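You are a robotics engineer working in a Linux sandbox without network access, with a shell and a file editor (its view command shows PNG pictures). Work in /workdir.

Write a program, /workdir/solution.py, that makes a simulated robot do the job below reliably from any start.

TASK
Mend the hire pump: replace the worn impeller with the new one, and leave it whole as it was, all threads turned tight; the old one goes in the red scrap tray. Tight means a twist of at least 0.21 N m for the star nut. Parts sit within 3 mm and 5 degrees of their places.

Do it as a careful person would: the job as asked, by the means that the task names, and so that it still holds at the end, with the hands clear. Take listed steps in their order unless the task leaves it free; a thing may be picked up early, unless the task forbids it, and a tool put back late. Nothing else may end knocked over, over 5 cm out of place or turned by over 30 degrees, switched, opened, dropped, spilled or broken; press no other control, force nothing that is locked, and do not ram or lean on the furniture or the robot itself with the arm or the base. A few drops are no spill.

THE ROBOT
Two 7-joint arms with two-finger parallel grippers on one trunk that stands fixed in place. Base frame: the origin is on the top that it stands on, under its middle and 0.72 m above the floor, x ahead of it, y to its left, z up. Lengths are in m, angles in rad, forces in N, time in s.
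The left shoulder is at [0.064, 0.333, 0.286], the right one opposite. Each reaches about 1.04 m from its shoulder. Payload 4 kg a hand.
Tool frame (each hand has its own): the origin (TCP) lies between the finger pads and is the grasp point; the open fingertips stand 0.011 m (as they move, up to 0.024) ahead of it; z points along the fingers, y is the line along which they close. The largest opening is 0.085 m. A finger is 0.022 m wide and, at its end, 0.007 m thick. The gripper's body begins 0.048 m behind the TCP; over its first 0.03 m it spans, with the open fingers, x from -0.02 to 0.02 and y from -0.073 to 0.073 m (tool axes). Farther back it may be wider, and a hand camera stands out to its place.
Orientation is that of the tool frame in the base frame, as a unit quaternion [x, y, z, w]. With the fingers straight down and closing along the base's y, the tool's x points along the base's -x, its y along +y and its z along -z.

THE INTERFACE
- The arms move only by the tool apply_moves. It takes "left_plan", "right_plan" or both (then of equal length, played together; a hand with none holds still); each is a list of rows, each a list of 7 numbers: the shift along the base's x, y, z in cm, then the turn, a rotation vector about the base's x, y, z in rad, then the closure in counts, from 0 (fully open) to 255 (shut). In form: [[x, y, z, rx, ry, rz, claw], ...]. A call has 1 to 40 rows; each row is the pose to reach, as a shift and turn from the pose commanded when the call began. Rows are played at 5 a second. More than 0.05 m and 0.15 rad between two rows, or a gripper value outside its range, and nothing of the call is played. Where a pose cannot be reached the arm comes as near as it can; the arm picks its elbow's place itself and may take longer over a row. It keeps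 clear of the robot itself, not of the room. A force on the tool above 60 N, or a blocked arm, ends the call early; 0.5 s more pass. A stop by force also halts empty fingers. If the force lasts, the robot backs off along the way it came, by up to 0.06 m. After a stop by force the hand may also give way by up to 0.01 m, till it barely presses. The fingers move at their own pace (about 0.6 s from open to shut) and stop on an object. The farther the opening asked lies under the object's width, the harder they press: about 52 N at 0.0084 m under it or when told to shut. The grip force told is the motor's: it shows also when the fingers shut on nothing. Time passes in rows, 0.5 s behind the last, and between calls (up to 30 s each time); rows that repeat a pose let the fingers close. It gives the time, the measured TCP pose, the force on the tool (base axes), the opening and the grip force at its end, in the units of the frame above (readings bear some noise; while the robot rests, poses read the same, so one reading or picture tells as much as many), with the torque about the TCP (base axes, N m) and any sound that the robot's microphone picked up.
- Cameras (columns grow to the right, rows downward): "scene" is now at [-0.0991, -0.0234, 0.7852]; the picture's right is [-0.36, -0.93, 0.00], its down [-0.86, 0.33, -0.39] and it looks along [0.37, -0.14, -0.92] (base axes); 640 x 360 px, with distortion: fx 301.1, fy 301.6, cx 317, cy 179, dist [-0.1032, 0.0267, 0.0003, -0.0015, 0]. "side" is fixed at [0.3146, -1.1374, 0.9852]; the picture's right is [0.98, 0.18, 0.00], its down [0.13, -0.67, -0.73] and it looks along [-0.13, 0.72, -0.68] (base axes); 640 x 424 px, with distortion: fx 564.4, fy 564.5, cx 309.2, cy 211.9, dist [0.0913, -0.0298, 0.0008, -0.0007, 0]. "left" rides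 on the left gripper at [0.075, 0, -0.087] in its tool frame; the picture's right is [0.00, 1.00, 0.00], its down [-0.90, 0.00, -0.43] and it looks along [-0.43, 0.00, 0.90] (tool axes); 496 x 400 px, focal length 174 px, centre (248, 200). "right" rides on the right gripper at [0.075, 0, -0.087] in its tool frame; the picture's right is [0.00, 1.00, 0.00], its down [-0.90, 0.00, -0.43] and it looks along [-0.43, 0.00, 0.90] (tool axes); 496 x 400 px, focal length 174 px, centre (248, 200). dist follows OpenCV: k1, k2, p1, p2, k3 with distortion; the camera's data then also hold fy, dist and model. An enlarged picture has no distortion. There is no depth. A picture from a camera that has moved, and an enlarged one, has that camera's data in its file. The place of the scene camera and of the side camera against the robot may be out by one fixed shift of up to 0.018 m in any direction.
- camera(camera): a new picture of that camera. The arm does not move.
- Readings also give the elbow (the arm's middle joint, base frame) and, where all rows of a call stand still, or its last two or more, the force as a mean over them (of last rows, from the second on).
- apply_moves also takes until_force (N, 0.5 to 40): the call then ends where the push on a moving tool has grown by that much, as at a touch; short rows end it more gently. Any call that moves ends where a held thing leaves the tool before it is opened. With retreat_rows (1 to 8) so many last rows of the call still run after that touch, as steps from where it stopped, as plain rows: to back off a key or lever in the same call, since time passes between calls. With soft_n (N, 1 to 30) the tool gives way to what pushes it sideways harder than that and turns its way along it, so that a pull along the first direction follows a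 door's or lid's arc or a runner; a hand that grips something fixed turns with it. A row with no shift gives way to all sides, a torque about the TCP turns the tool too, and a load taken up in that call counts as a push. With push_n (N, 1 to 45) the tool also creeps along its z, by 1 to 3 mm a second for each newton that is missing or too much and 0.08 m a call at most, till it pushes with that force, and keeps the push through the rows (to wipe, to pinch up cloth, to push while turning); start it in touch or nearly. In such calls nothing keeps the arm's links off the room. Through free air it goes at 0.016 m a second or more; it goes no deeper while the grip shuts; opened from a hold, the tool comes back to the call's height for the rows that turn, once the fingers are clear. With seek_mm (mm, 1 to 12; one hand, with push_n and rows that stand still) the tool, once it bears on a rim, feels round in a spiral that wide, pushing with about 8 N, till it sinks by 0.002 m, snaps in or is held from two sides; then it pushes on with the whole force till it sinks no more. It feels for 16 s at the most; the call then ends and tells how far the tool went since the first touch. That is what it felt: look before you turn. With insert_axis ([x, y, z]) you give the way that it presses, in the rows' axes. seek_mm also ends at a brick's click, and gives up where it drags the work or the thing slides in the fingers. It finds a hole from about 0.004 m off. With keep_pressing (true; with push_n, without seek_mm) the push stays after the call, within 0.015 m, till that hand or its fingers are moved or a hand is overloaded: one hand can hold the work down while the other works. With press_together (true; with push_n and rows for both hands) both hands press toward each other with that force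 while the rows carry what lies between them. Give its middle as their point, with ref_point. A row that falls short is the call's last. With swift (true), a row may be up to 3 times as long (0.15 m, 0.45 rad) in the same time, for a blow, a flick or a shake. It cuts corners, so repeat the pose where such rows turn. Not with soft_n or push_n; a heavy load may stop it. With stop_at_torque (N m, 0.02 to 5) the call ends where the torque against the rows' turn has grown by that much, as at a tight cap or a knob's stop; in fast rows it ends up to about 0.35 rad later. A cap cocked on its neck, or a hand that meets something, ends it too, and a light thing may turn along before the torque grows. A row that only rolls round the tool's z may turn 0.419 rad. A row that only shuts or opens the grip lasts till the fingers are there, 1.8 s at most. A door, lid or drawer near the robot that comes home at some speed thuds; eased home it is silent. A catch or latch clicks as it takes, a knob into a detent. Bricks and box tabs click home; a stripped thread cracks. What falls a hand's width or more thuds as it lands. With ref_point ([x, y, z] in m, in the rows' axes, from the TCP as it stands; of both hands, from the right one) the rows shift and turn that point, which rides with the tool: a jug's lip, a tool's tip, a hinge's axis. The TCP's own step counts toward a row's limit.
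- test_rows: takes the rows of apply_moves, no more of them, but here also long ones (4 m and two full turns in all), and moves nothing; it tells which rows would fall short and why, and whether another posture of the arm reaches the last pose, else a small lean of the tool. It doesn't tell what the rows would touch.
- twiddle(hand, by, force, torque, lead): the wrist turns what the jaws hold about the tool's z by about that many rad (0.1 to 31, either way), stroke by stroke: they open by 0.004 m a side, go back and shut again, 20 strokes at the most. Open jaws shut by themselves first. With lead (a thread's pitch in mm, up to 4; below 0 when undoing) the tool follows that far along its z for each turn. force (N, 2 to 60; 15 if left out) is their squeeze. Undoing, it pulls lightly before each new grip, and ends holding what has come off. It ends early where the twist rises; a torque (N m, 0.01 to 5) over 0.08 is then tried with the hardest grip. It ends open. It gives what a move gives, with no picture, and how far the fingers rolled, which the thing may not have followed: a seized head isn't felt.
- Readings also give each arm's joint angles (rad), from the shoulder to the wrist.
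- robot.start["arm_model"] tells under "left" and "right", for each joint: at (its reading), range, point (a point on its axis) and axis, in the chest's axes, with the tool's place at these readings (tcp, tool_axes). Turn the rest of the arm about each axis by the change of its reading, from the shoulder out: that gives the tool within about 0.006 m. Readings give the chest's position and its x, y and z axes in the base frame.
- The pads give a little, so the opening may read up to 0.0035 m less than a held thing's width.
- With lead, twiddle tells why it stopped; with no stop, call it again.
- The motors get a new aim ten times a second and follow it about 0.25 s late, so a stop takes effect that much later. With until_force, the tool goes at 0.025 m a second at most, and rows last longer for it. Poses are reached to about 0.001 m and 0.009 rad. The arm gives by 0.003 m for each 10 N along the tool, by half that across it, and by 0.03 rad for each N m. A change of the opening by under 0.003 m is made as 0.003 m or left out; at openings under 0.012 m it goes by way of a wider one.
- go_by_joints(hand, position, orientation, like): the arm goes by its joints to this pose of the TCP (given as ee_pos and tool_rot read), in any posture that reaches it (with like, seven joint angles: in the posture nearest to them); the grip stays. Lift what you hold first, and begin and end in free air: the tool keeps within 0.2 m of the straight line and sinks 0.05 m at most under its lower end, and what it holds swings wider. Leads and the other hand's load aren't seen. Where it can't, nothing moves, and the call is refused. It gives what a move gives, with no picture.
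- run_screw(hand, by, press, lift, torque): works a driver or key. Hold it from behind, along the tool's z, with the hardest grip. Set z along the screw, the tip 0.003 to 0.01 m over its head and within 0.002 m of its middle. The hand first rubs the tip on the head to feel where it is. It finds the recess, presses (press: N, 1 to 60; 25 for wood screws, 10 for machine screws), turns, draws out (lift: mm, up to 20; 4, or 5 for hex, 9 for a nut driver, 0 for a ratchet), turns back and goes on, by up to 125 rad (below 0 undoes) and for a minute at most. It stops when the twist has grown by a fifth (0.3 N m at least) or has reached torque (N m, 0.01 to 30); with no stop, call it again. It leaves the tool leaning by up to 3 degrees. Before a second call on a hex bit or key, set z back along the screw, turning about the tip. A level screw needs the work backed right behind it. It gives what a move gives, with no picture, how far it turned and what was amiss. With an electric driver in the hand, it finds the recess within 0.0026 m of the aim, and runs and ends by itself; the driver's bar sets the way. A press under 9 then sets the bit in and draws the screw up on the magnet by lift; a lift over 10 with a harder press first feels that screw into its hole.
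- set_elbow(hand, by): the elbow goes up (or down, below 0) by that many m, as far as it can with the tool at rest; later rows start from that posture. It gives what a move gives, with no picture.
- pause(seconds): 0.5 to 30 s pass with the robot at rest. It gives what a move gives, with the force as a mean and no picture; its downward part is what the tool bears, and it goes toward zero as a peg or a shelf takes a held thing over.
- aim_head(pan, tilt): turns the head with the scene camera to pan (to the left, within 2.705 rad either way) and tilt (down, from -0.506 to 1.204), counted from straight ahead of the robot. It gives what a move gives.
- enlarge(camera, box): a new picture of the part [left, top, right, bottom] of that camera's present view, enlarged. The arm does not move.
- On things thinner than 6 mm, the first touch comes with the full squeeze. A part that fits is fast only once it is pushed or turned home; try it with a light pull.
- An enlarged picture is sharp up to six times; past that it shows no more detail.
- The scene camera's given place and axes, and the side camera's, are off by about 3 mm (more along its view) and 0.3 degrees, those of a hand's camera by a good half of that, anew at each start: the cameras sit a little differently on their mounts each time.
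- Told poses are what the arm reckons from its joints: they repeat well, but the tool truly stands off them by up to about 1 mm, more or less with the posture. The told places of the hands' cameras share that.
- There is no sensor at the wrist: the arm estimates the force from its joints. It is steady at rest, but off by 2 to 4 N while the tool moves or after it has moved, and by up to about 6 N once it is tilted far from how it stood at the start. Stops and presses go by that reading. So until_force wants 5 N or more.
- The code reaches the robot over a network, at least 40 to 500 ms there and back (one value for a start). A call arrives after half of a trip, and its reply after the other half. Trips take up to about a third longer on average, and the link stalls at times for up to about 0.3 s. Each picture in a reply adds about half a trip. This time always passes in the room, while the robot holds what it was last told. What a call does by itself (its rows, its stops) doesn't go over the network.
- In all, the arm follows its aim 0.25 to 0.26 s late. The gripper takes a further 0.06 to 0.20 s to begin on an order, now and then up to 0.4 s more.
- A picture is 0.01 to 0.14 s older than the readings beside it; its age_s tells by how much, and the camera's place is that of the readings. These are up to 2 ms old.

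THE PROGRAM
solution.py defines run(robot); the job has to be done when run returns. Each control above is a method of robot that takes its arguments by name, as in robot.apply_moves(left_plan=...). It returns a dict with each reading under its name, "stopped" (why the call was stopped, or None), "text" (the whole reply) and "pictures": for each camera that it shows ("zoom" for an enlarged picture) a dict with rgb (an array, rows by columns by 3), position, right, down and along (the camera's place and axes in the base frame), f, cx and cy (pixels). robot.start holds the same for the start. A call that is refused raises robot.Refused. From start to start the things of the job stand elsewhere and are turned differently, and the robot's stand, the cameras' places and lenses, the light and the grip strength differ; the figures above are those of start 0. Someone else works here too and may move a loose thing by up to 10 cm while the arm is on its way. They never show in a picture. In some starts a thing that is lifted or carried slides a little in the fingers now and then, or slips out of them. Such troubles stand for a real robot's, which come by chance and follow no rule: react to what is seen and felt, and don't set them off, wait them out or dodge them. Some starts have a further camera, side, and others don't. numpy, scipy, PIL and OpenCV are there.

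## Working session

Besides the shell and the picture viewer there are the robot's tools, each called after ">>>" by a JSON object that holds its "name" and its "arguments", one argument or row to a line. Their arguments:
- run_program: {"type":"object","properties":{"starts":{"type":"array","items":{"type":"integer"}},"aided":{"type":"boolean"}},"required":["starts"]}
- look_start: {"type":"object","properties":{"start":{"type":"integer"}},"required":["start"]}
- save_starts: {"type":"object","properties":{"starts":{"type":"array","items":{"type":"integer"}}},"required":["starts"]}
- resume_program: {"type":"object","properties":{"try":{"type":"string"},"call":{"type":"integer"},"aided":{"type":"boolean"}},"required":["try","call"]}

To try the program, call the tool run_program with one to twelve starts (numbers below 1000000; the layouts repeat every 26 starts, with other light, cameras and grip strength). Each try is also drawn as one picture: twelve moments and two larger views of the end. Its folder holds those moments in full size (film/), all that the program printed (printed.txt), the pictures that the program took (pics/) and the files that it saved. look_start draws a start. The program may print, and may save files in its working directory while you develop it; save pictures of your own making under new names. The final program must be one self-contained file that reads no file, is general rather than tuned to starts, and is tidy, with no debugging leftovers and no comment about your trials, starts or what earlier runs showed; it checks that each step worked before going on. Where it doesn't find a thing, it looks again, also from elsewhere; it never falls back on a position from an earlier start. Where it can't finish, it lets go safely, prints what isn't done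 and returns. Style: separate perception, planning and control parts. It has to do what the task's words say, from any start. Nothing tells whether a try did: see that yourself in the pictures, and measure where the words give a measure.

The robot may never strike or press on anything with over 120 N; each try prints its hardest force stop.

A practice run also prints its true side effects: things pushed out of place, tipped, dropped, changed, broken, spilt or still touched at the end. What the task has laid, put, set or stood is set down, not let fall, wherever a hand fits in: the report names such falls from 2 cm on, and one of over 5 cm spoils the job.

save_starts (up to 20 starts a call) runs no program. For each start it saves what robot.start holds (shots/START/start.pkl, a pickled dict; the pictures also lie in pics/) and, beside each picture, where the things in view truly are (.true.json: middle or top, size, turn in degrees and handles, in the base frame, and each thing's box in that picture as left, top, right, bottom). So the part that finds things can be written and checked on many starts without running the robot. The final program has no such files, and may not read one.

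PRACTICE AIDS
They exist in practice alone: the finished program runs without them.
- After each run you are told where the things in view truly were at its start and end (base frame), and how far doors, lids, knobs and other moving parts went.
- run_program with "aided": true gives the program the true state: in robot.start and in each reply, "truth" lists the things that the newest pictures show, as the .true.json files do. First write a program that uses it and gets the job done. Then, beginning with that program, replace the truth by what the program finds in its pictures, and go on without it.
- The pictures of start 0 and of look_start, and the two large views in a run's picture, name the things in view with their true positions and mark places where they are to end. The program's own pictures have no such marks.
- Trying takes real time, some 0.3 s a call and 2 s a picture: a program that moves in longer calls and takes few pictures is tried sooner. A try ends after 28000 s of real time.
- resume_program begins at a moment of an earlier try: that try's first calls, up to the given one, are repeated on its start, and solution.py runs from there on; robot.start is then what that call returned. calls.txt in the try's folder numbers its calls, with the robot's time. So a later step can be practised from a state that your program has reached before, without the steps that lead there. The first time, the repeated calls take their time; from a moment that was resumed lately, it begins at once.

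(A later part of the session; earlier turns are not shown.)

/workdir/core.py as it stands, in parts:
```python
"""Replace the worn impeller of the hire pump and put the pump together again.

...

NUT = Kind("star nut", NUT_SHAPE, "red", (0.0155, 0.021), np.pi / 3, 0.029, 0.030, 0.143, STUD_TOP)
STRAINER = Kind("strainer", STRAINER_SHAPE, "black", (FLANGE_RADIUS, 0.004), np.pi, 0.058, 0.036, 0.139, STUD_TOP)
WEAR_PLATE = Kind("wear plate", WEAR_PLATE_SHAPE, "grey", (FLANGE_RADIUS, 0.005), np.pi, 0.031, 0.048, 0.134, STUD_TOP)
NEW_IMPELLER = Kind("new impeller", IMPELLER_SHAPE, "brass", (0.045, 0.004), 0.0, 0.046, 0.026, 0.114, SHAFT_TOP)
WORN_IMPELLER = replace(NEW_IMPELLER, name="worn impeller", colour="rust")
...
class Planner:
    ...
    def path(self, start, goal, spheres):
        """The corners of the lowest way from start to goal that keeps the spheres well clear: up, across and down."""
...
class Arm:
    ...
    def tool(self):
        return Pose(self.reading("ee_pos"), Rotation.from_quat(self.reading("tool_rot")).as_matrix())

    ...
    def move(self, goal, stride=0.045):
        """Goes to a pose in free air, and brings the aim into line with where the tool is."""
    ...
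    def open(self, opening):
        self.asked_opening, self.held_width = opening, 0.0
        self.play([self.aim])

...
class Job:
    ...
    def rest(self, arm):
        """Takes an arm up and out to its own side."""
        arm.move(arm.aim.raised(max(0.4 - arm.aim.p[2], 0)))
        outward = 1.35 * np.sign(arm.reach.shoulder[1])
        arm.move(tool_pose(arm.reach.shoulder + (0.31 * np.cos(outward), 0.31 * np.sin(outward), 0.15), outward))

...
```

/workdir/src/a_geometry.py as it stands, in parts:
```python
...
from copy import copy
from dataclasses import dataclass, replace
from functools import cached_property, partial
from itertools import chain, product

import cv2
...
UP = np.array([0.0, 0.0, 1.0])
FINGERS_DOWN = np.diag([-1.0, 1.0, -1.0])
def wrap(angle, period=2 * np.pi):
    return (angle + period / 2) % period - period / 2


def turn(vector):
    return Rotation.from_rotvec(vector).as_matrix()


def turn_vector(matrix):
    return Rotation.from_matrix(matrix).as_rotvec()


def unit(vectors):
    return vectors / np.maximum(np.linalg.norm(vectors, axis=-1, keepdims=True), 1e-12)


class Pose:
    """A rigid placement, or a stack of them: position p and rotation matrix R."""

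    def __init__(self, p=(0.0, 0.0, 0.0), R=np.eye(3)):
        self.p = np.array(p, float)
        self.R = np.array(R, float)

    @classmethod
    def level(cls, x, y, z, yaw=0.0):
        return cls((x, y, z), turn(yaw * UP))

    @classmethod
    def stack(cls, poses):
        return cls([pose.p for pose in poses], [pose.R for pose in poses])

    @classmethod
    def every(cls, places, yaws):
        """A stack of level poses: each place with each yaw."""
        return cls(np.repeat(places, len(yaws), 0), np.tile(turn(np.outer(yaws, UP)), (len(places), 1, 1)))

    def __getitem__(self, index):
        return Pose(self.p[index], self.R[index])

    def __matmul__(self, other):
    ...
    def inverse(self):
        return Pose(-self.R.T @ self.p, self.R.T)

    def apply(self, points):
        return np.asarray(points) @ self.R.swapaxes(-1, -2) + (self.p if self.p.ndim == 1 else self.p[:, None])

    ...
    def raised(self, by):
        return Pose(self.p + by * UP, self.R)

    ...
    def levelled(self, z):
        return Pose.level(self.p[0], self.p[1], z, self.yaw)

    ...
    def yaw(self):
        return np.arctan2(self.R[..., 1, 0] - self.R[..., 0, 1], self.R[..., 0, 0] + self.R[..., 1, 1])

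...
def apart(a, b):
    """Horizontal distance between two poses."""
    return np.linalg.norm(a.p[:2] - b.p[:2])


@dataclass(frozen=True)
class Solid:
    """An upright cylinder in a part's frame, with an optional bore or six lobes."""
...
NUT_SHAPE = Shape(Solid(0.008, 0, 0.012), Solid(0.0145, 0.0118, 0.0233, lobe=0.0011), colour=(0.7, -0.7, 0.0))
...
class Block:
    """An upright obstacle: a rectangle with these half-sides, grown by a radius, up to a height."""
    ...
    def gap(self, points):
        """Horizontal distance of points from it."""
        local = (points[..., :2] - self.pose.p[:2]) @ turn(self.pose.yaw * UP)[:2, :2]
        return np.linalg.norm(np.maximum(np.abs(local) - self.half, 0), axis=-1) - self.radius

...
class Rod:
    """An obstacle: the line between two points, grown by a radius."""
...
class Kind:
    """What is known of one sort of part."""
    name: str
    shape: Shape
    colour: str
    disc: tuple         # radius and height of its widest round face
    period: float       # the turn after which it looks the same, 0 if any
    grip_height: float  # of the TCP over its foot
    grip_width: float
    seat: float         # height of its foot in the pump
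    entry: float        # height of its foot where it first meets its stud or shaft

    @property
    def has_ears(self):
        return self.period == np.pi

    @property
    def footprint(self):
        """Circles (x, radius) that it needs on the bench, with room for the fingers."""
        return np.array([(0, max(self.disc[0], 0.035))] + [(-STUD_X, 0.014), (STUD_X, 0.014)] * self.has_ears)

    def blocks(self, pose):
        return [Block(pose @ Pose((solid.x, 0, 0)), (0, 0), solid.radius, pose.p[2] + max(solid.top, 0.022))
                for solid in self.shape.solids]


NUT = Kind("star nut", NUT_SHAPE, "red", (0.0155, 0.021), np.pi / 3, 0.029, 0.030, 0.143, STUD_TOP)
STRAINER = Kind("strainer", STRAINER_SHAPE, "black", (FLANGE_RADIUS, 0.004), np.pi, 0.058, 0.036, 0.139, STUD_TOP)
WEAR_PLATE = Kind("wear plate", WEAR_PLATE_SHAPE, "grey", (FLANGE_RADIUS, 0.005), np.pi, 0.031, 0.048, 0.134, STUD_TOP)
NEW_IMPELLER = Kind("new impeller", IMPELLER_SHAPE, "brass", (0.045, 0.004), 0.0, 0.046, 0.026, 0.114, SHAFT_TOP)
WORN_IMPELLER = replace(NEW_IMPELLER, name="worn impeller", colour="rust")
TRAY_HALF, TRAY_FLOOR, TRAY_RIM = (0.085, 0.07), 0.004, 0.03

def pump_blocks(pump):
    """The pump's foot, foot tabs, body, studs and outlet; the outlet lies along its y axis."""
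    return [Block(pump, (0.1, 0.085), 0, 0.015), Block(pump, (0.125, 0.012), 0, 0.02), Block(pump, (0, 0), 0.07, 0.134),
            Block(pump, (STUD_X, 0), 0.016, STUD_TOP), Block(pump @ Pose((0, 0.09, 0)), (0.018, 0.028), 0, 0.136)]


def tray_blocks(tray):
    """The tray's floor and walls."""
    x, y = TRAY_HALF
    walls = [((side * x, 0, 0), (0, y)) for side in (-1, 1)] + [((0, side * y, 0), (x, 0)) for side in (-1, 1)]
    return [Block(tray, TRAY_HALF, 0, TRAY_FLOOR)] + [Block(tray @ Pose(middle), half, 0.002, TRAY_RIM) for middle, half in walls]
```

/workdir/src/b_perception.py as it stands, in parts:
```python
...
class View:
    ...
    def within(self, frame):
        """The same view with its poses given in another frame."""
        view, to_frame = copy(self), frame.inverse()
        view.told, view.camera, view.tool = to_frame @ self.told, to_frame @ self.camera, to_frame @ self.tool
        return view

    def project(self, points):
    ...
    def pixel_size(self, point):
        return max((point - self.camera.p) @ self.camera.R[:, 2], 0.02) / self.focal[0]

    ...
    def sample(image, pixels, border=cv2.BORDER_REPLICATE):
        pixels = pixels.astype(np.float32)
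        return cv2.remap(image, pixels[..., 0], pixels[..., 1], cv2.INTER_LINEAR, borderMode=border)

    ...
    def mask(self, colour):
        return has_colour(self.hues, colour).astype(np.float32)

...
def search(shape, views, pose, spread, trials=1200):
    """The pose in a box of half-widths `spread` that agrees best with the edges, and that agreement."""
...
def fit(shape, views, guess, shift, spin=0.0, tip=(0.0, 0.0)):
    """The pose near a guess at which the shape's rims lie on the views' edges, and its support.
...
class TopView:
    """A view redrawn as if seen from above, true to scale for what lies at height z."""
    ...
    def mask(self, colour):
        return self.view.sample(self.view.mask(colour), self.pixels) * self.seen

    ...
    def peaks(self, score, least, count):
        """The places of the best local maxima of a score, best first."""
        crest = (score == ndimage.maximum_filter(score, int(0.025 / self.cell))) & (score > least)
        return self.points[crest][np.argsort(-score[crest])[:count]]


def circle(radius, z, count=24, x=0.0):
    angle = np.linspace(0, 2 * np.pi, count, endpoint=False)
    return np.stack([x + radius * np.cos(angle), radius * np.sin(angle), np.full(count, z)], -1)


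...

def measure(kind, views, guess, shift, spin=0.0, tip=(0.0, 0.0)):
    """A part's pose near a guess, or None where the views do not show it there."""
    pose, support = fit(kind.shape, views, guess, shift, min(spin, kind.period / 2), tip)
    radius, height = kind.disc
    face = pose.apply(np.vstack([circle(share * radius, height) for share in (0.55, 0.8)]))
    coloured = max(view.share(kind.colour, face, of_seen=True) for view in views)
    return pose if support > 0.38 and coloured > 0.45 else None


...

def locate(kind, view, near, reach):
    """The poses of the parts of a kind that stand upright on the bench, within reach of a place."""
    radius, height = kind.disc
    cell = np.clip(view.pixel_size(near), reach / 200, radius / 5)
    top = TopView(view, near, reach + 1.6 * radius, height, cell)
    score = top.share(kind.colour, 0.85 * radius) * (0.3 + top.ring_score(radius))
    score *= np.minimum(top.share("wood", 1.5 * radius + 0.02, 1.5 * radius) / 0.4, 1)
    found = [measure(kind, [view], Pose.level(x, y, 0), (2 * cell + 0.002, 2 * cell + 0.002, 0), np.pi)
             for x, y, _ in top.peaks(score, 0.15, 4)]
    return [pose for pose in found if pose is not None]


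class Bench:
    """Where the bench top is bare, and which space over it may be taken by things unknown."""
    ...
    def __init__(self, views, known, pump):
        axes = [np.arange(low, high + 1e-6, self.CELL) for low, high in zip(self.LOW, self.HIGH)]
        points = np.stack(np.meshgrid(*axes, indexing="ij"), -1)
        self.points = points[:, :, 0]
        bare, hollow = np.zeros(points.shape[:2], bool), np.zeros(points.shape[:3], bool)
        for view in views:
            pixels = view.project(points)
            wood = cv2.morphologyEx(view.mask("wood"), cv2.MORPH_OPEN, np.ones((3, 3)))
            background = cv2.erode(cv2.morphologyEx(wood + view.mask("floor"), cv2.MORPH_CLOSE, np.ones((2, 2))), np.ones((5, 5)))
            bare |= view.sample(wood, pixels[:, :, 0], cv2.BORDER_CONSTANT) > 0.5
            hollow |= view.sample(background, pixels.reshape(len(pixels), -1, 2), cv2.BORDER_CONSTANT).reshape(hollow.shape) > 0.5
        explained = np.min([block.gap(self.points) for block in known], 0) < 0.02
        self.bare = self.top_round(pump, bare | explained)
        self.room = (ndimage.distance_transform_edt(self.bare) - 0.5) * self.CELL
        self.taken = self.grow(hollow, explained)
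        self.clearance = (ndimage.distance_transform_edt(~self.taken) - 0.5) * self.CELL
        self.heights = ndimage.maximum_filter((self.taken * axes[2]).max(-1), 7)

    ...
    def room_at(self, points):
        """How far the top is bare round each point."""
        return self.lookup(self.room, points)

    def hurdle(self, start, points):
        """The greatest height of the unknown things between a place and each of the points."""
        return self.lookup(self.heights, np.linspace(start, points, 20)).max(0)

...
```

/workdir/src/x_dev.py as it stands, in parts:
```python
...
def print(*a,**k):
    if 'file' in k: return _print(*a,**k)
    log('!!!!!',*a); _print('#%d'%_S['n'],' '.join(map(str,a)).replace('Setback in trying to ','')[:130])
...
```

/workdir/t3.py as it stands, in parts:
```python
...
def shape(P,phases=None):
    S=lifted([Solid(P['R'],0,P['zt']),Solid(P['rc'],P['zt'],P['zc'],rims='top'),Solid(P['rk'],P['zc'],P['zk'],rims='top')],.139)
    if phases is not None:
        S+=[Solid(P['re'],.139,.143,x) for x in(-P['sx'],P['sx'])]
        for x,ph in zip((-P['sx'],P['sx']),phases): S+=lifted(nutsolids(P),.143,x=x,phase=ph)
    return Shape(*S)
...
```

```bash
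cd /workdir && for s in 0 1 2 3 4 5 6 9 10 12; do echo "== $s"; grep -E "M held|< settle|seek_mm" runs/021_start$s/log.txt | sed -E 's/ +M held //; s/ +< settle /s/; s/.*seek_mm.*/SEEK/; s/ col [0-9.]+//; s/star nut/N/; s/strainer/S/; s/wear plate/W/; s/worn impeller/O/; s/new impeller/I/; s/ ok//; s/ sup / /; s/ y-?[0-9.]+//' | tr '\n' ' '; echo; done
```

```text
== 0
N d(-0.4 -1.4 -1.4 t2.2) 0.77 s-1.3 S d(0.4 -1.1 1.8 t1.8) 0.69 s0.9 W d(0.3 -1.3 0.9 t0.8) 0.63 s0.9 O d(-0.5 -0.1 0.2 t2.5) 0.86 s0.1 I d(-0.5 1.5 -4.1 t3.2) 0.62 s2.4 W d(0.3 -0.4 0.9 t1.0) 0.65 s0.4 S d(0.3 -1.5 0.7 t0.7) 0.73 s0.7 N d(-0.2 -1.1 -1.5 t2.3) 0.71 s-1.3 
== 1
N d(-1.3 -2.5 -2.0 t2.2) 0.79 s-2.0 N d(-1.1 -1.9 -1.0 t2.3) 0.76 s-1.8 S d(1.0 0.7 1.1 t2.2) 0.69 s0.7 W d(1.0 0.7 0.2 t0.7) 0.61 s0.5 O d(-1.3 -0.9 0.2 t2.3) 0.81 s-0.3 I d(-1.1 -0.1 -0.4 t0.5) 0.86 s1.0 W d(0.8 1.3 0.8 t0.4) 0.64 s24.0 SEEK S d(0.8 -0.2 1.0 t1.8) 0.66 s0.8 N d(-1.2 -2.7 -1.9 t2.5) 0.68 s7.1 SEEK 
== 2
N d(-0.4 -1.3 -1.2 t2.0) 0.82 s-1.8 N d(-0.3 -1.0 -1.6 t2.2) 0.81 s-1.7 S d(0.0 -0.2 0.3 t2.0) 0.69 s2.2 W d(0.1 0.3 -0.3 t1.2) 0.65 s-0.2 
== 3
N d(0.2 -1.9 -2.0 t2.0) 0.77 s-1.6 N d(0.2 -1.5 -1.7 t1.6) 0.81 s-1.4 S d(-0.3 -1.4 1.1 t2.0) 0.67 s0.6 W d(-0.4 -0.8 0.7 t0.9) 0.68 s0.6 O d(0.2 1.1 -0.5 t0.8) 0.77 s-0.5 I d(0.4 -1.0 -2.0 t1.5) 0.76 s-0.2 W d(0.0 -2.8 4.9 t0.2) 0.68 s0.7 S d(-0.3 -0.8 0.2 t0.6) 0.71 s0.7 N d(0.3 -0.2 -1.4 t2.2) 0.85 s-1.1 N d(0.3 -0.5 -0.8 t2.5) 0.84 s-0.8 
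== 4
N d(0.1 -1.7 -1.9 t1.9) 0.75 s-2.2 N d(0.2 -2.0 -1.0 t2.4) 0.80 s-1.6 S d(-0.3 0.1 0.0 t0.7) 0.68 s0.2 W d(-0.1 0.2 0.5 t1.3) 0.60 s0.9 O d(-0.1 -0.5 -0.0 t0.1) 0.80 s0.0 I d(0.0 -1.3 -1.5 t0.2) 0.65 s0.8 W d(-0.0 0.5 0.1 t0.7) 0.55 s0.7 S d(0.0 -0.1 0.2 t0.9) 0.66 s0.5 N d(0.2 -1.9 -1.4 t3.1) 0.59 s7.8 SEEK N d(0.2 -1.4 -1.0 t2.1) 0.80 s8.2 SEEK 
== 5
N d(0.0 -2.3 -1.9 t2.3) 0.83 s-2.0 N d(-0.2 -1.9 -2.1 t2.3) 0.84 s-1.8 S d(0.0 0.8 0.7 t0.5) 0.73 s-0.1 W d(-0.2 1.2 0.5 t0.8) 0.71 s0.6 O d(-0.1 -0.1 -1.0 t0.8) 0.86 s-0.4 I d(0.1 -1.7 -0.5 t1.6) 0.70 s2.1 W d(0.1 0.7 1.0 t0.6) 0.68 s0.9 S d(0.2 0.9 -0.3 t0.4) 0.72 s18.5 SEEK N d(0.0 -1.7 -1.2 t1.0) 0.66 s-0.5 N d(-0.2 -2.9 -1.9 t2.8) 0.85 s7.6 SEEK 
== 6
N d(-0.1 -0.9 -1.4 t1.8) 0.81 s-1.3 N d(0.0 -1.3 -1.2 t1.6) 0.80 s-1.6 S d(-0.1 -1.7 -0.2 t0.2) 0.71 s0.4 W d(-0.3 0.2 0.7 t1.2) 0.67 s0.5 O d(0.3 -0.0 -0.5 t0.5) 0.73 s-0.3 I d(0.2 -1.2 -0.1 t1.7) 0.71 s1.2 W d(-0.1 -0.3 1.2 t0.6) 0.69 s0.8 S d(-0.1 -1.2 -1.4 t0.7) 0.70 s0.8 N d(0.2 -1.3 -0.7 t1.7) 0.82 s-1.0 N d(0.3 -0.8 -1.9 t1.8) 0.84 s-2.9 
== 9
N d(-0.2 -0.0 -0.8 t2.2) 0.75 s-0.5 N d(-0.2 -1.3 -1.6 t1.6) 0.80 s-1.9 S d(-0.2 -0.2 0.6 t1.9) 0.69 s0.5 W d(-0.3 -0.8 -2.7 t0.9) 0.69 s-0.5 O d(-0.1 -1.0 -1.1 t0.5) 0.73 s-0.8 I d(-0.2 -0.3 -0.6 t0.6) 0.80 s0.6 W d(-0.3 0.8 0.2 t0.3) 0.73 s0.6 S d(-0.2 -0.2 0.5 t2.1) 0.70 s0.6 N d(0.0 0.7 0.2 t2.4) 0.76 s-0.1 N d(-0.3 -1.8 -1.9 t2.0) 0.79 s-1.5 
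== 10
N d(-0.5 -1.9 -0.8 t1.7) 0.83 s-0.5 N d(-0.6 -3.2 -1.5 t1.8) 0.82 s-1.2 S d(-0.3 -1.4 1.5 t1.8) 0.67 s1.0 W d(-0.5 -2.2 1.1 t0.2) 0.68 s0.9 O d(-0.4 -1.3 -0.1 t0.9) 0.69 s0.5 I d(-0.4 -1.3 -0.5 t0.2) 0.71 s23.1 SEEK W d(-0.6 0.8 -4.2 t0.4) 0.67 s1.4 S d(-0.3 -1.1 0.8 t2.2) 0.69 s20.5 SEEK S d(-0.1 -0.6 0.5 t0.7) 0.71 s2.1 N d(-0.7 -1.9 0.2 t1.9) 0.81 s9.0 SEEK N d(-0.6 -4.0 -1.4 t1.9) 0.80 s7.5 SEEK 
== 12
N d(0.0 -0.5 -1.1 t1.6) 0.76 s-1.2 N d(-0.1 -0.8 -1.5 t1.5) 0.75 s-1.1 S d(-0.2 -1.3 -0.0 t0.4) 0.71 s0.7 W d(0.0 -0.6 0.1 t0.3) 0.62 s0.6 O d(-0.2 0.8 0.2 t0.8) 0.74 s-0.2 I d(-0.0 -0.0 0.2 t0.8) 0.67 s1.4 W d(-0.1 -1.9 0.6 t0.5) 0.61 s0.3 
```

```bash
cd /workdir && python3 - <<'EOF'
import pickle,numpy as np,cv2,glob,json
np.set_printoptions(precision=3,suppress=True,linewidth=200)
for s in (0,12,3):
    st=pickle.load(open(f'shots/{s}/start.pkl','rb'))
    for h in('left','right'):
        m=st['arm_model'][h]; print(s,h,'at',np.array(m['at']),'range',np.array(m['range']).ravel())
m=st['arm_model']['left']; print(np.array(m['point']),np.array(m['axis']),m['tcp'])
P=np.array(m['point']); print(np.linalg.norm(P[3]-P[1]),np.linalg.norm(P[5]-P[3]),np.linalg.norm(P[5]-m['tcp']))
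import os
def pic(run,call):
    fs=sorted(glob.glob(f'runs/{run}/pics/*_left.png')); return fs
print([os.path.basename(f) for f in pic('021_start0',0)][-4:],[os.path.basename(f) for f in pic('021_start2',0)][-4:])
ims=[cv2.imread(pic('021_start0',0)[-1]),cv2.imread(pic('021_start2',0)[-2])]
fs=pic('021_start0',0)
ims=[cv2.imread(fs[-2]),cv2.imread(pic('021_start2',0)[-2])]
cv2.imwrite('pics/m.png',cv2.resize(np.hstack(ims),None,fx=1.5,fy=1.5,interpolation=cv2.INTER_CUBIC))
EOF
grep -h "out of reach, appr\|would fall short" runs/021_*/log.txt | sed -E 's/.*(row [0-9]+: [^;)]*).*/\1/; s/row [0-9]+: //' | sort | uniq -c
```

```text
0 left at [ 0.863  0.631  0.225  0.74  -0.134  1.782  2.434] range [-3.054  3.054 -2.199  2.199 -3.054  3.054  0.035  2.531 -3.054  3.054 -2.042  2.042 -3.054  3.054]
0 right at [ 0.122  0.142  0.669  1.46  -0.09   1.569 -2.599] range [-3.054  3.054 -2.199  2.199 -3.054  3.054  0.035  2.531 -3.054  3.054 -2.042  2.042 -3.054  3.054]
12 left at [0.556 0.059 0.006 1.307 0.001 1.778 2.593] range [-3.054  3.054 -2.199  2.199 -3.054  3.054  0.035  2.531 -3.054  3.054 -2.042  2.042 -3.054  3.054]
12 right at [-0.676  0.381 -1.419  1.468  0.376  1.607  2.423] range [-3.054  3.054 -2.199  2.199 -3.054  3.054  0.035  2.531 -3.054  3.054 -2.042  2.042 -3.054  3.054]
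3 left at [ 0.389  0.023 -0.138  1.425  0.003  1.694  2.614] range [-3.054  3.054 -2.199  2.199 -3.054  3.054  0.035  2.531 -3.054  3.054 -2.042  2.042 -3.054  3.054]
3 right at [-0.26   0.266 -0.857  1.394  0.2    1.569  2.561] range [-3.054  3.054 -2.199  2.199 -3.054  3.054  0.035  2.531 -3.054  3.054 -2.042  2.042 -3.054  3.054]
[[ 0.06   0.33  -0.128]
 [ 0.062  0.335  0.   ]
 [ 0.069  0.339  0.21 ]
 [ 0.07   0.332  0.421]
 [ 0.246  0.222  0.446]
 [ 0.336  0.169  0.459]
 [ 0.336  0.169  0.292]] [[ 0.     0.    -1.   ]
 [ 0.38   0.925  0.   ]
 [ 0.021 -0.009  1.   ]
 [ 0.503  0.864 -0.003]
 [ 0.858 -0.499  0.123]
 [ 0.503  0.864 -0.   ]
 [ 0.    -0.    -1.   ]] [0.3363, 0.169, 0.1498]
0.42078822464512955 0.3144800152632914 0.30950008077543373
['041_left.png', '246_left.png', '292_left.png', '521_left.png'] ['037_left.png', '041_left.png', '292_left.png', '303_left.png']
      6 joint 1 at its end (1 is at the shoulder
     15 joint 6 at its end (1 is at the shoulder
      9 the arm would meet the other arm
     27 the arm would meet the robot's body
```

View /workdir/pics/m.png

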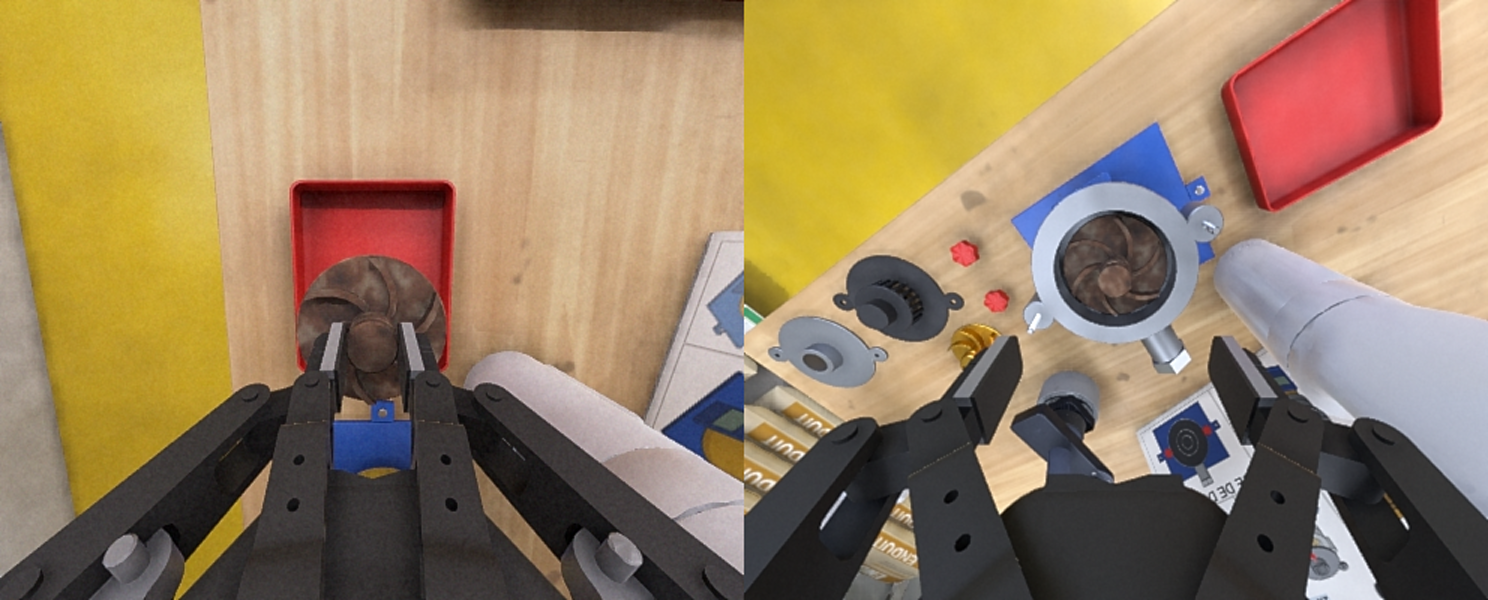

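```bash
cd /workdir && python3 - <<'EOF'
def sub(f,a,b,n=1):
    s=open(f).read(); assert s.count(a)>=1,(f,a[:60]); assert n!=1 or s.count(a)==1,(f,a[:60],s.count(a)); open(f,'w').write(s.replace(a,b))
A,B=('src/a_geometry.py','src/b_perception.py')
sub(A,'from dataclasses import dataclass, replace\n','from dataclasses import dataclass, field, replace\n')
sub(A,'from itertools import chain, product\n','from heapq import heappop, heappush\nfrom itertools import chain, product\n')
sub(A,'''    @classmethod
    def every(cls, places, yaws):
        """A stack of level poses: each place with each yaw."""
        return cls(np.repeat(places, len(yaws), 0), np.tile(turn(np.outer(yaws, UP)), (len(places), 1, 1)))
''','''    @classmethod
    def every(cls, places, yaws):
        """A stack of level poses: each place with each yaw."""
        return cls(places, np.tile(np.eye(3), (len(places), 1, 1))).spun(yaws)

    def spun(self, angles):
        """Each pose of a stack turned about its own z axis by each of the angles."""
        return Pose(np.repeat(self.p, len(angles), 0), (self.R[:, None] @ turn(np.outer(angles, UP))).reshape(-1, 3, 3))
''')
sub(A,'''    seat: float         # height of its foot in the pump
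''','''    middle: float       # height of the middle of its bulk
    seat: float         # height of its foot in the pump
''')
sub(A,'0.029, 0.030, 0.143,','0.029, 0.030, 0.015, 0.143,')
sub(A,'0.058, 0.036, 0.139,','0.058, 0.036, 0.01, 0.139,')
sub(A,'0.031, 0.048, 0.134,','0.031, 0.048, 0.005, 0.134,')
sub(A,'0.046, 0.026, 0.114,','0.046, 0.026, 0.009, 0.114,')
sub(A,'''TRAY_HALF, TRAY_FLOOR''','''NUT_RESTS = [Pose(), Pose((0, 0.015, 0.015), turn((np.pi / 2, 0, 0))), Pose((0, 0, NUT_SHAPE.height), turn((np.pi, 0, 0)))]
TRAY_HALF, TRAY_FLOOR''')
s=open(B).read(); i=s.index('def measure(kind'); j=s.index('def locate(kind')
s=s[:i]+'''def shows_colour(kind, views, pose):
    """Whether some view has a part's colour all over its widest face."""
    radius, height = kind.disc
    rings = [pose.apply(circle(share * radius, height)) for share in (0.55, 0.8)]
    return max(min(view.share(kind.colour, ring, of_seen=True) for ring in rings) for view in views) > 0.3


def measure(kind, views, guess, shift, spin=0.0, tip=(0.0, 0.0)):
    """A part's pose near a guess, or None where the views do not show it there."""
    pose, support = fit(kind.shape, views, guess, shift, min(spin, kind.period / 2), tip)
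    return pose if support > 0.38 and shows_colour(kind, views, pose) else None


def measure_held(kind, view, grip):
    """The pose of a part that was taken with a grip and may have slid between the pads, or None."""
    expected = view.tool @ grip.inverse()
    across = Pose.level(0, 0, 0, np.arctan2(grip.R[1, 1], grip.R[0, 1]))
    pose = measure(kind, [view.within(expected @ across)], across.inverse(), (0.001, 0.005, 0.003),
                   np.pi if kind is NUT else 0.2, (0.1, 0.01))
    if pose is None:
        return None
    pose = across @ pose
    return expected @ (pose if kind.has_ears else pose @ Pose.level(0, 0, 0, -pose.yaw))


def patches(kind, view, near, reach):
    """Places level with another and within reach of it, where the view has a patch of a part's colour and size."""
    radius = kind.disc[0]
    top = TopView(view, near, reach + 2 * radius, near[2], np.clip(view.pixel_size(near), reach / 200, radius / 5))
    score = top.share(kind.colour, 0.8 * radius) - top.share(kind.colour, 1.6 * radius + 0.015, 1.6 * radius)
    return [place for place in top.peaks(score, 0.35, 12) if np.linalg.norm(place - near) < reach]


def patch_centre(kind, views, near):
    """The point near a place at which the views agree on a patch of a part's colour."""
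    steps = np.linspace(-1, 1, 31) * (0.02 + kind.disc[0] / 2)
    grid = near + np.stack(np.meshgrid(steps, steps, steps), -1).reshape(len(steps), -1, 3)
    score = sum(view.sample(cv2.GaussianBlur(view.mask(kind.colour), (0, 0), 0.5 * kind.disc[0] / view.pixel_size(near)),
                            view.project(grid), cv2.BORDER_CONSTANT) for view in views)
    return grid.reshape(-1, 3)[score.argmax()]


ATTITUDES = [turn(azimuth * UP) @ turn((tilt, 0, 0)) for tilt in np.linspace(0, np.pi, 9)
             for azimuth in np.linspace(0, 2 * np.pi, max(int(14 * np.sin(tilt)), 1), endpoint=False)]


def measure_loose(kind, views, near):
    """The pose of a part that lies any way up near a place, from views of several sides, or None."""
    centre, slack = patch_centre(kind, views, near), 0.002 + 0.12 * kind.disc[0]
    guesses = [Pose(centre, attitude) @ Pose((0, 0, -kind.middle)) for attitude in ATTITUDES]
    rough = sorted((search(kind.shape, views, guess, np.repeat((slack, 0.15), 3), 600) for guess in guesses), key=lambda hit: -hit[1])
    fits = []
    for guess, _ in rough[:8]:
        pose, support = fit(kind.shape, [view.within(guess) for view in views], Pose(), [slack / 2] * 3, kind.period / 2, (0.12, 0.12))
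        fits.append((support, guess @ pose))
    support, pose = max(fits, key=lambda hit: hit[0])
    return pose if support > 0.38 and shows_colour(kind, views, pose) else None


'''+s[j:]
open(B,'w').write(s)
sub(B,'''        self.room = (ndimage.distance_transform_edt(self.bare) - 0.5) * self.CELL
''','''        self.room = (ndimage.distance_transform_edt(self.bare) - ndimage.distance_transform_edt(~self.bare) - 0.5) * self.CELL
''')
sub(B,'''"""How far the top is bare round each point."""''','''"""How far the top is bare round each point; below zero, how far off the bare top it is."""''')
EOF
cat > src/c_planning.py <<'EOF'


# ================================================================== planning

HOVER = 0.06
FULL_OPENING = 0.0853
YAWS = np.arange(12) * np.pi / 6
LEANS = (0.0, -0.1, 0.1, -0.2, 0.2, -0.3, 0.3, -0.45, 0.45, 0.6)
LEAN_RANGE = (-1.1, 0.63)
NUT_TUMBLES = ((0.55, 0.018), (-1.02, 0.019), (np.pi / 2, 0.0175), (-np.pi / 2, 0.0175),  # lean, height of the pads
               (2.12, 0.008), (-2.59, 0.0095), (np.pi, 0.013))


class Setback(Exception):
    """A step did not work out; it may be tried again."""


class NoWay(Setback):
    """No plan was found for the next move."""


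def heading(tool):
    """The compass direction of the tool's x axis, on which its camera sits."""
    return Pose(R=tool.R @ FINGERS_DOWN).yaw + np.pi


def lean_of(tool):
    return np.arctan2(-tool.R[..., 2, 0], -tool.R[..., 2, 2])


def tool_pose(place, direction, lean=0.0):
    """Fingers down at a place, the camera toward a direction, the wrist leaning toward the camera."""
    return Pose(place, turn((direction + np.pi) * UP) @ FINGERS_DOWN @ turn((0, -lean, 0)))


def grips(kind, at_pump=True):
    """The tool's poses in a part's frame in which it can hold the part.

    At the pump a nut is held upright, and a part with ears so that the camera sees both of them.
    """
    holds = [(lean, kind.grip_height - 0.017 + 0.011 * abs(np.sin(lean))) for lean in LEANS]
    if kind is NUT:
        holds = holds[:1] if at_pump else holds + list(NUT_TUMBLES)
    directions = (np.pi / 2,) if not kind.has_ears else (np.pi / 2, -np.pi / 2) if at_pump else YAWS
    return [tool_pose((0, 0, z), direction, lean) @ Pose((0, 0, -0.017)) for (lean, z), direction in product(holds, directions)]


def hand_spheres(opening, kind=None, grip=None):
    """The fingers, gripper, camera, wrist and any held part as spheres (x, y, z, radius) in the tool frame."""
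    half = opening / 2
    side = [(0, half + 0.002, 0.012, 0.01), (0, half + 0.007, -0.012, 0.013), (0, half + 0.014, -0.04, 0.018),
            (0, 0.05, -0.07, 0.022), (0.08, 0.02, -0.1, 0.028)]
    middle = [(0, 0, -0.1, 0.04), (0, 0, -0.15, 0.046), (0, 0, -0.22, 0.052), (0, 0, -0.3, 0.06)]
    held = [(*point, 0) for point in grip.inverse().apply(kind.shape.points[::9])] if kind else []
    return np.array([(x, sign * y, z, radius) for x, y, z, radius in side for sign in (1, -1)] + middle + held)


def crowding(room):
    """The cost of having only so much room."""
    return np.where(room > 0.005, 0.02 / np.clip(room, 0.005, 0.05), np.inf)


class Reach:
    """Where one arm can hold its tool, and how it gets from pose to pose."""
    UPPER_ARM, FOREARM, HAND, NEAREST, FARTHEST = 0.4208, 0.3145, 0.3095, 0.255, 0.722
    BEND_LIMIT, ROLL_LIMIT, SWING_OUT, SWING_IN = 2.0, 2.75, 2.6, 1.65

    def __init__(self, shoulder):
        self.shoulder, self.side = np.array(shoulder, float), np.sign(shoulder[1])

    def wrist(self, tool):
        return tool.p - self.HAND * tool.R[..., 2]

    def swing(self, point):
        return np.arctan2(point[..., 1] - self.shoulder[1], point[..., 0] - self.shoulder[0])

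    def place(self, swing, radial, z):
        return np.array([*(self.shoulder[:2] + radial * np.array([np.cos(swing), np.sin(swing)])), z])

    def roll(self, tool):
        """The tool's turn about the vertical from where its camera points away from the arm's base."""
        return wrap(heading(tool) - self.swing(self.wrist(tool)))

    def bend(self, tool):
        """The angle between forearm and tool, with the elbow up."""
        span = self.wrist(tool) - self.shoulder
        length, along = np.linalg.norm(span, axis=-1, keepdims=True), unit(span)
        cosine = np.clip((length ** 2 + self.FOREARM ** 2 - self.UPPER_ARM ** 2) / (2 * length * self.FOREARM), -1, 1)
        forearm = cosine * along - np.sqrt(1 - cosine ** 2) * unit(UP - along * along[..., 2:])
        return np.arccos(np.clip((forearm * tool.R[..., 2]).sum(-1), -1, 1))

    def slack(self, tool):
        """How far a pose is from the arm's limits, in m; angles count by a lever."""
        wrist = self.wrist(tool)
        span, radial = (np.linalg.norm((wrist - self.shoulder)[..., :axes], axis=-1) for axes in (3, 2))
        outward = self.swing(wrist) * self.side
        return np.min([span - self.NEAREST, self.FARTHEST - span, radial - 0.2, 0.15 * (self.BEND_LIMIT - self.bend(tool)),
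                       0.1 * (self.ROLL_LIMIT - abs(self.roll(tool))), 0.1 * (self.SWING_OUT - outward),
                       0.3 * (self.SWING_IN + outward)], 0)

    def strain(self, points):
        """How far the worst of some points lies outside the ring in which the arm works easily."""
        return max(abs(np.linalg.norm((points - self.shoulder)[:, :2], axis=1) - 0.455).max() - 0.2, 0)

    def carried(self, tool, place):
        """The tool at another place, with the wrist left as it is."""
        return Pose(place, turn((self.swing(place) - self.swing(tool.p)) * UP) @ tool.R)

    def leg(self, start, goal, stride, step):
        """Poses from start to goal: straight, but bent round the base, and never winding the wrist past its end."""
        spin = (self.swing(self.wrist(goal)) - self.swing(self.wrist(start))) + (self.roll(goal) - self.roll(start))
        tip = turn_vector(turn(-spin * UP) @ goal.R @ start.R.T)
        share = np.linspace(0, 1, 101)
        turns = turn(np.outer(share, spin * UP)) @ turn(np.outer(share, tip)) @ start.R
        places = start.p + np.outer(share, goal.p - start.p)
        outward = (places - self.HAND * turns[:, :, 2] - self.shoulder)[:, :2]
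        radial = np.linalg.norm(outward, axis=1)
        least = np.minimum(radial[0] + share * (radial[-1] - radial[0]), 0.28)
        places[:, :2] += unit(outward) * np.maximum(least - radial, 0)[:, None]
        cost = np.maximum(np.linalg.norm(np.diff(places, axis=0), axis=1) / stride,
                          np.hypot(spin, np.linalg.norm(tip)) / 100 / step)
        cost = np.concatenate([[0], np.cumsum(cost + 1e-9)])
        marks = np.interp(np.linspace(0, cost[-1], int(np.ceil(cost[-1])) + 1)[1:], cost, share)
        return Pose(np.transpose([np.interp(marks, share, column) for column in places.T]),
                    turn(np.outer(marks, spin * UP)) @ turn(np.outer(marks, tip)) @ start.R)

    def route(self, corners, stride, step=0.135):
        """Poses through some corners, the first left out, at most a stride and a step of turn apart."""
        return [pose for start, goal in zip(corners, corners[1:]) for pose in self.leg(start, goal, stride, step)]


@dataclass(eq=False)
class Part:
    """One of the pump's parts: where it was last known to be, and its place in the pump."""
    kind: Kind
    pose: Pose
    home: Pose
    where: str  # "pump", "loose", "hand" or "lost"
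    shunned: list = field(default_factory=list)  # spots on the bench that did not serve for it


class Site:
    """What is known to stand where."""
    MAST_FOOT = Block(Pose((0.02, 0, 0)), (0.025, 0), 0.05, 0.12)
    MAST = [Rod((0.0, 0, 0.1), (-0.13, 0, 0.75), 0.04), Rod((-0.12, -0.04, 0.78), (-0.12, 0.04, 0.78), 0.07)]

    def __init__(self, shoulders):
        self.robot = [self.MAST_FOOT] + [Block(Pose((x, y, 0)), (0, 0), 0.05, z + 0.05) for x, y, z in shoulders]
        self.idle_arm, self.parts = [], []
        self.pump = self.tray = self.bench = None

    def blocks(self, but=()):
        blocks = self.robot + (pump_blocks(self.pump) if self.pump else []) + (tray_blocks(self.tray) if self.tray else [])
        standing = [part for part in self.parts if part not in but and part.where != "hand"]
        return blocks + [block for part in standing for block in part.kind.blocks(part.pose)]

    def distance(self, points, but=()):
        """How far each point is from everything that stands on the bench."""
        distances = [obstacle.distance(points) for obstacle in self.blocks(but) + self.MAST + self.idle_arm]
        return np.min(distances + [self.bench.distance(points) if self.bench else points[..., 2] - Bench.HIGH[2]], 0)

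    def clearance(self, tools, spheres, but=(), bench_top=True):
        """For each pose of the tool, how far the spheres on it keep from everything."""
        points = tools.apply(spheres[:, :3])
        return (np.minimum(self.distance(points, but), points[..., 2] if bench_top else np.inf) - spheres[:, 3]).min(-1)

    def room(self, points, but=()):
        """How far the bench is free round each point."""
        return np.min([self.bench.room_at(points)] + [block.gap(points) for block in self.blocks(but)], 0)

    def could_be(self, part, place):
        """Whether a place is one that a part may have come to, and not taken by its like."""
        taken = any(other is not part and other.kind is part.kind and other.where != "lost" and apart(other.pose, Pose(place)) < 0.025
                    for other in self.parts)
        return not taken and self.bench.room_at(place[None])[0] > -0.03 and all(block.distance(place) > 0 for block in self.robot)

    def note(self, part, pose):
        """Takes down where a part has been found."""
        twist = wrap(pose.yaw - part.home.yaw, np.pi) * part.kind.has_ears
        if pose.tilt < 0.12 and apart(pose, part.home) < 0.004 and abs(twist) < 0.08 and abs(pose.p[2] - part.home.p[2] - 0.003) < 0.006:
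            part.where, part.pose = "pump", part.home.raised(max(pose.p[2] - part.home.p[2], 0) * (part.kind is NUT))
        elif pose.tilt < 0.08 and abs(pose.p[2]) < 0.003:
            part.where, part.pose = "loose", pose.levelled(0)
        else:
            upright_x = 0 if part.kind.has_ears else np.arctan2(-pose.R[2, 0], pose.R[2, 1])
            part.where, part.pose = "loose", pose @ Pose.level(0, 0, 0, upright_x)


@dataclass
class Spots:
    """Poses in which a part could be parked, with the circles that it would cover, their room and their cost."""
    poses: Pose
    centres: np.ndarray
    radii: np.ndarray
    room: np.ndarray
    cost: np.ndarray

    def costs_beside(self, circles):
        gaps = [(np.linalg.norm(self.centres - centre, axis=-1) - self.radii - radius).min(-1) for centre, radius in circles]
        return self.cost + crowding(np.min([self.room] + gaps, 0))


class Planner:
    """Chooses grips, parking spots, viewpoints and paths for one arm."""
    RISES = list(product((0, 0.03, 0.06, 0.1, 0.14, 0.19, 0.25), repeat=2))

    def __init__(self, site, reach):
        self.site, self.reach = site, reach

    # ---- grips and spots

    def reach_costs(self, tools):
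        """The cost for the arm of each pose of the tool; the fingers have to close about level."""
        slack, lean = np.minimum(self.reach.slack(tools), self.reach.slack(tools.raised(HOVER))), lean_of(tools)
        askew = abs(tools.R[:, 2, 1])
        costs = 0.4 * crowding(slack + 0.005) + 0.05 * abs(self.reach.roll(tools)) + abs(lean) + 3 * lean ** 2 + 3 * askew
        return np.where((askew < 0.25) & (lean > LEAN_RANGE[0]) & (lean < LEAN_RANGE[1]), costs, np.inf)

    def hold_costs(self, tools, part, costs):
        """Some costs of poses of the tool on a part, with the want of room for the hand added."""
        feasible, costs = np.isfinite(costs), costs.copy()
        if feasible.any():
            tools = tools[feasible]
            spheres = hand_spheres(part.kind.grip_width + 0.02)[4 if tools.p[0, 2] > part.kind.seat else 0:]
            rooms = [self.site.clearance(tools.raised(rise), spheres, [part], bench_top=False) for rise in (0, HOVER)]
            costs[feasible] += 0.6 * crowding(np.minimum(*rooms))
        return costs

    def best_hold(self, part, grip, poses):
        """Of some poses of a part, the one that is easiest with a grip, and its cost. Round parts may be spun."""
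        poses = Pose.stack(poses).spun([0] if part.kind.has_ears else np.arange(24) * np.pi / 12)
        costs = self.hold_costs(poses @ grip, part, self.reach_costs(poses @ grip))
        return poses[costs.argmin()], costs.min()

    def picks(self, part, targets):
        """The ways to take a part so that it can be put at one of the targets, best first: its pose, grip, target."""
        ways = []
        for grip in grips(part.kind, part.where == "pump" or part.home in targets):
            source, here = self.best_hold(part, grip, [part.pose])
            if np.isfinite(here):
                target, there = self.best_hold(part, grip, targets)
                ways.append((here + there, source, grip, target))
        return [way[1:] for way in sorted(ways, key=lambda way: way[0]) if np.isfinite(way[0])]

    def spots(self, part, rest, holds):
        """Where on the bench a part could lie in a way of resting and be held by one of some grips, each with a cost."""
        site, (offsets, radii) = self.site, part.kind.footprint.T
        places = site.bench.points.reshape(-1, 3)[::2]
        places = places[(site.room(places, [part]) > radii[0] + 0.005) & (np.linalg.norm(places - site.pump.p, axis=1) < 0.6)]
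        poses = Pose.every(places, YAWS)
        costs = np.array([cost + self.reach_costs(poses @ rest @ grip) for grip, cost in holds])
        tools = Pose.stack([poses @ rest @ grip for grip, _ in holds])[costs.argmin(0), np.arange(len(poses.p))]
        cost = self.hold_costs(tools, part, costs.min(0))
        cost += 1.5 * np.linalg.norm(poses.p - site.pump.p, axis=1) + 10 * site.bench.hurdle(site.pump.p, poses.p)
        cost += sum(3 * np.exp(-(np.linalg.norm(poses.p - spot.p, axis=1) / 0.06) ** 2) for spot in part.shunned)
        centres = poses.apply(np.outer(offsets, (1, 0, 0)))
        room = (site.room(centres, [part]) - radii).min(-1)
        best = np.argsort((cost + crowding(room)).reshape(-1, len(YAWS)), axis=1)[:, :4 if part.kind.has_ears or rest.tilt else 1]
        best = (best + len(YAWS) * np.arange(len(places))[:, None]).ravel()
        best = best[np.isfinite(cost[best] + crowding(room[best]))]
        return Spots(poses[best] @ rest, centres[best], radii, room[best], cost[best])

    def pump_holds(self, part):
        return [(grip, self.best_hold(part, grip, [part.home])[1]) for grip in grips(part.kind)]

    def handy_spots(self, part, rest):
        """A choice of good spots from which this arm could take a part to the pump, or tumble it toward upright."""
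        holds = self.pump_holds(part)
        if rest.tilt:
            tumbles = [grip for grip in grips(part.kind, False) if abs(abs(lean_of(grip)) - rest.tilt + np.pi / 4) < 0.25]
            holds = [(Pose.level(0, 0, 0, spin) @ grip, 0.0) for grip, spin in product(tumbles, (0, np.pi))]
        spots = self.spots(part, rest, holds)
        order = np.argsort(spots.costs_beside([]))
        return [spots.poses[index] for index in order[:len(order) // 2 + 1:len(order) // 150 + 1]]

    def parking(self, parts, grip):
        """A spot on the bench for each part, such that all of them fit; a part in the hand has its grip."""
        parts = sorted(parts, key=lambda part: -part.kind.shape.radius)
        options = [self.spots(part, Pose(), [(grip, 0.0)] if part.where == "hand" else self.pump_holds(part)) for part in parts]
        best, least = None, np.inf
        if all(len(spots.cost) for spots in options):
            order = np.argsort(options[0].costs_beside([]))
            for first in np.concatenate([order[:40], order[40::max(len(order) // 80, 1)]]):
                plan, circles, total = {}, [], 0.0
                for part, spots in zip(parts, options):
                    costs = spots.costs_beside(circles)
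                    index = costs.argmin() if plan else first
                    plan[part], total = spots.poses[index], total + costs[index]
                    circles += zip(spots.centres[index], spots.radii)
                if total < least:
                    best, least = plan, total
        if best is None:
            raise NoWay("there is no room to put the parts down")
        return best

    def stroke(self, place, margin):
        """A wide, free and easy range of headings for the tool on a nut: the first and the last."""
        rolls = np.linspace(-2.4, 2.4, 49)
        tools = Pose.stack([tool_pose(place, self.reach.swing(place) + roll) for roll in rolls])
        free = self.site.clearance(tools, hand_spheres(0.042)[6:]) > margin
        runs, _ = ndimage.label(free)
        easiest = sorted(rolls[free & (runs == np.bincount(runs, free).argmax())], key=abs)[:37]
        if len(easiest) < 8:
            raise NoWay("there is no room to turn the nut")
        return self.reach.swing(place) + np.array([min(easiest), max(easiest)])

    # ---- places to look from

    def stance_costs(self, tools):
        return 0.4 * crowding(self.reach.slack(tools)) + crowding(self.site.clearance(tools, hand_spheres(FULL_OPENING)) - 0.015)

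    def viewpoint(self, place, roll=0.0):
        """A free pose near a place from which the camera looks down, rolled about as asked."""
        shifts = [(x, y, z) for x, y in product(np.arange(-3, 4) * 0.07, repeat=2) for z in (0, 0.05, 0.1)]
        tools = Pose.every(place + shifts, YAWS) @ tool_pose((0, 0, 0), 0)
        costs = self.stance_costs(tools) + 0.3 * abs(self.reach.roll(tools) - roll) + 10 * np.linalg.norm(tools.p - place, axis=1)
        if not np.isfinite(costs.min()):
            raise NoWay("there is no place to look from")
        return tools[costs.argmin()]

    def tour(self):
        """Places high over the bench, round the pump, that the hand can get to or near."""
        places = []
        for place in self.site.pump.apply(np.vstack([circle(0.27, 0.37, 8), (0, 0, 0.37)])):
            with suppress(NoWay):
                nearest = self.viewpoint(place).p
                if all(np.linalg.norm(nearest - other) > 0.12 for other in places):
                    places.append(nearest)
        return sorted(places, key=lambda place: -self.reach.swing(place) * self.reach.side)

    def lookouts(self, part, place, eye):
        """Poses from which the camera, at `eye` on the tool, sees a part at a place from side after side."""
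        size = 1 + 4 * part.kind.shape.radius
        sights = [eye + scale * size * np.array([-0.015, aside, 0.17]) for scale, aside in product((1, 1.3, 1.7), (-0.15, 0, 0.15))]
        tools = Pose.stack([tool_pose(place, direction) @ Pose(-sight) for sight, direction in product(sights, YAWS)])
        rays = tools.apply(eye[None])[:, 0] - place
        hidden = (self.site.distance(place + np.linspace(0.2, 0.9, 15)[:, None, None] * rays, [part]) < 0.006).any(0)
        costs = self.stance_costs(tools) + 0.1 * abs(self.reach.roll(tools)) + 3 * np.linalg.norm(rays, axis=1) + 5 * hidden
        while costs.min() < 12:
            best = costs.argmin()
            yield tools[best]
            costs = costs + 12 * np.exp(-(np.linalg.norm(unit(rays) - unit(rays[best]), axis=1) / 0.5) ** 2)

    def clear_above(self, tool):
        """The pose, raised as far as the open hand needs to be clear."""
        tools = Pose.stack([tool.raised(rise) for rise in np.arange(0, 0.1, 0.02)])
        return tools[np.minimum(self.site.clearance(tools, hand_spheres(FULL_OPENING)), 0.015).argmax()]

    # ---- paths

    def corners(self, start, goal, rises, hub):
        """A way up, across and down; the wrist rolls on the way or, with a hub, over that place."""
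        corners = [start, start.raised(rises[0]), goal.raised(rises[1]), goal]
        if hub is not None:
            hub = np.array([*hub[:2], max(corners[1].p[2], corners[2].p[2])])
            corners[2:2] = self.reach.carried(start, hub), self.reach.carried(goal, hub)
        return [start] + [corner for corner, after in zip(corners[1:], corners[2:]) if not near(corner, after) and not near(corner, start)] + [goal]

    def hazard(self, corners, spheres, but):
        """The cost of passing close to things on a way; it is endless if the way is blocked or out of reach."""
        route = Pose.stack([corners[0], *self.reach.route(corners, 0.02)])
        slack = self.reach.slack(route)
        if slack.min() < min(0, slack[0], slack[-1]) - 0.004:
            return np.inf
        room = self.site.clearance(route, spheres, but)
        return 0.15 * (np.maximum(1 - room / 0.03, 0) ** 2).sum() if room.min() > min(0.003, room[0] - 0.002) else np.inf

    def paths(self, start, goal, spheres, but=()):
        """Free ways from start to goal as lists of corners: the best of each sort, best first."""
        between = self.reach.place((self.reach.swing(start.p) + self.reach.swing(goal.p)) / 2, 0.45, 0)
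        hubs = [None, start.p, goal.p, between] + ([self.site.pump.p] if self.site.pump else [])
        ways = [(sort, self.corners(start, goal, rises, hub)) for sort, hub in enumerate(hubs) for rises in self.RISES]
        queue = sorted((0.05 * len(corners) + np.linalg.norm(np.diff(Pose.stack(corners).p, axis=0), axis=1).sum(), index, False)
                       for index, (_, corners) in enumerate(ways))
        offered = set()
        while queue and np.isfinite(queue[0][0]):
            cost, index, weighed = heappop(queue)
            sort, corners = ways[index]
            if sort not in offered and weighed:
                offered.add(sort)
                yield corners[1:]
            elif sort not in offered:
                heappush(queue, (cost + self.hazard(corners, spheres, but), index, True))
EOF
python3 - <<'EOF'
f='/workdir/src/a_geometry.py'; s=open(f).read()
s=s.replace('''@dataclass(frozen=True)
class Solid:''','''def near(a, b):
    return np.abs(a.p - b.p).max() < 0.002 and np.abs(a.R - b.R).max() < 0.02


@dataclass(frozen=True)
class Solid:''').replace('def near(a, b)','def alike(a, b)')
open(f,'w').write(s)
f='/workdir/src/c_planning.py'; s=open(f).read()
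s=s.replace('''        return [start] + [corner for corner, after in zip(corners[1:], corners[2:]) if not near(corner, after) and not near(corner, start)] + [goal]
''','''        between = [corner for corner, after in zip(corners[1:], corners[2:]) if not (alike(corner, after) or alike(corner, start))]
        return [start, *between, goal]
''')
open(f,'w').write(s)
EOF
```

```text
(no output)
```

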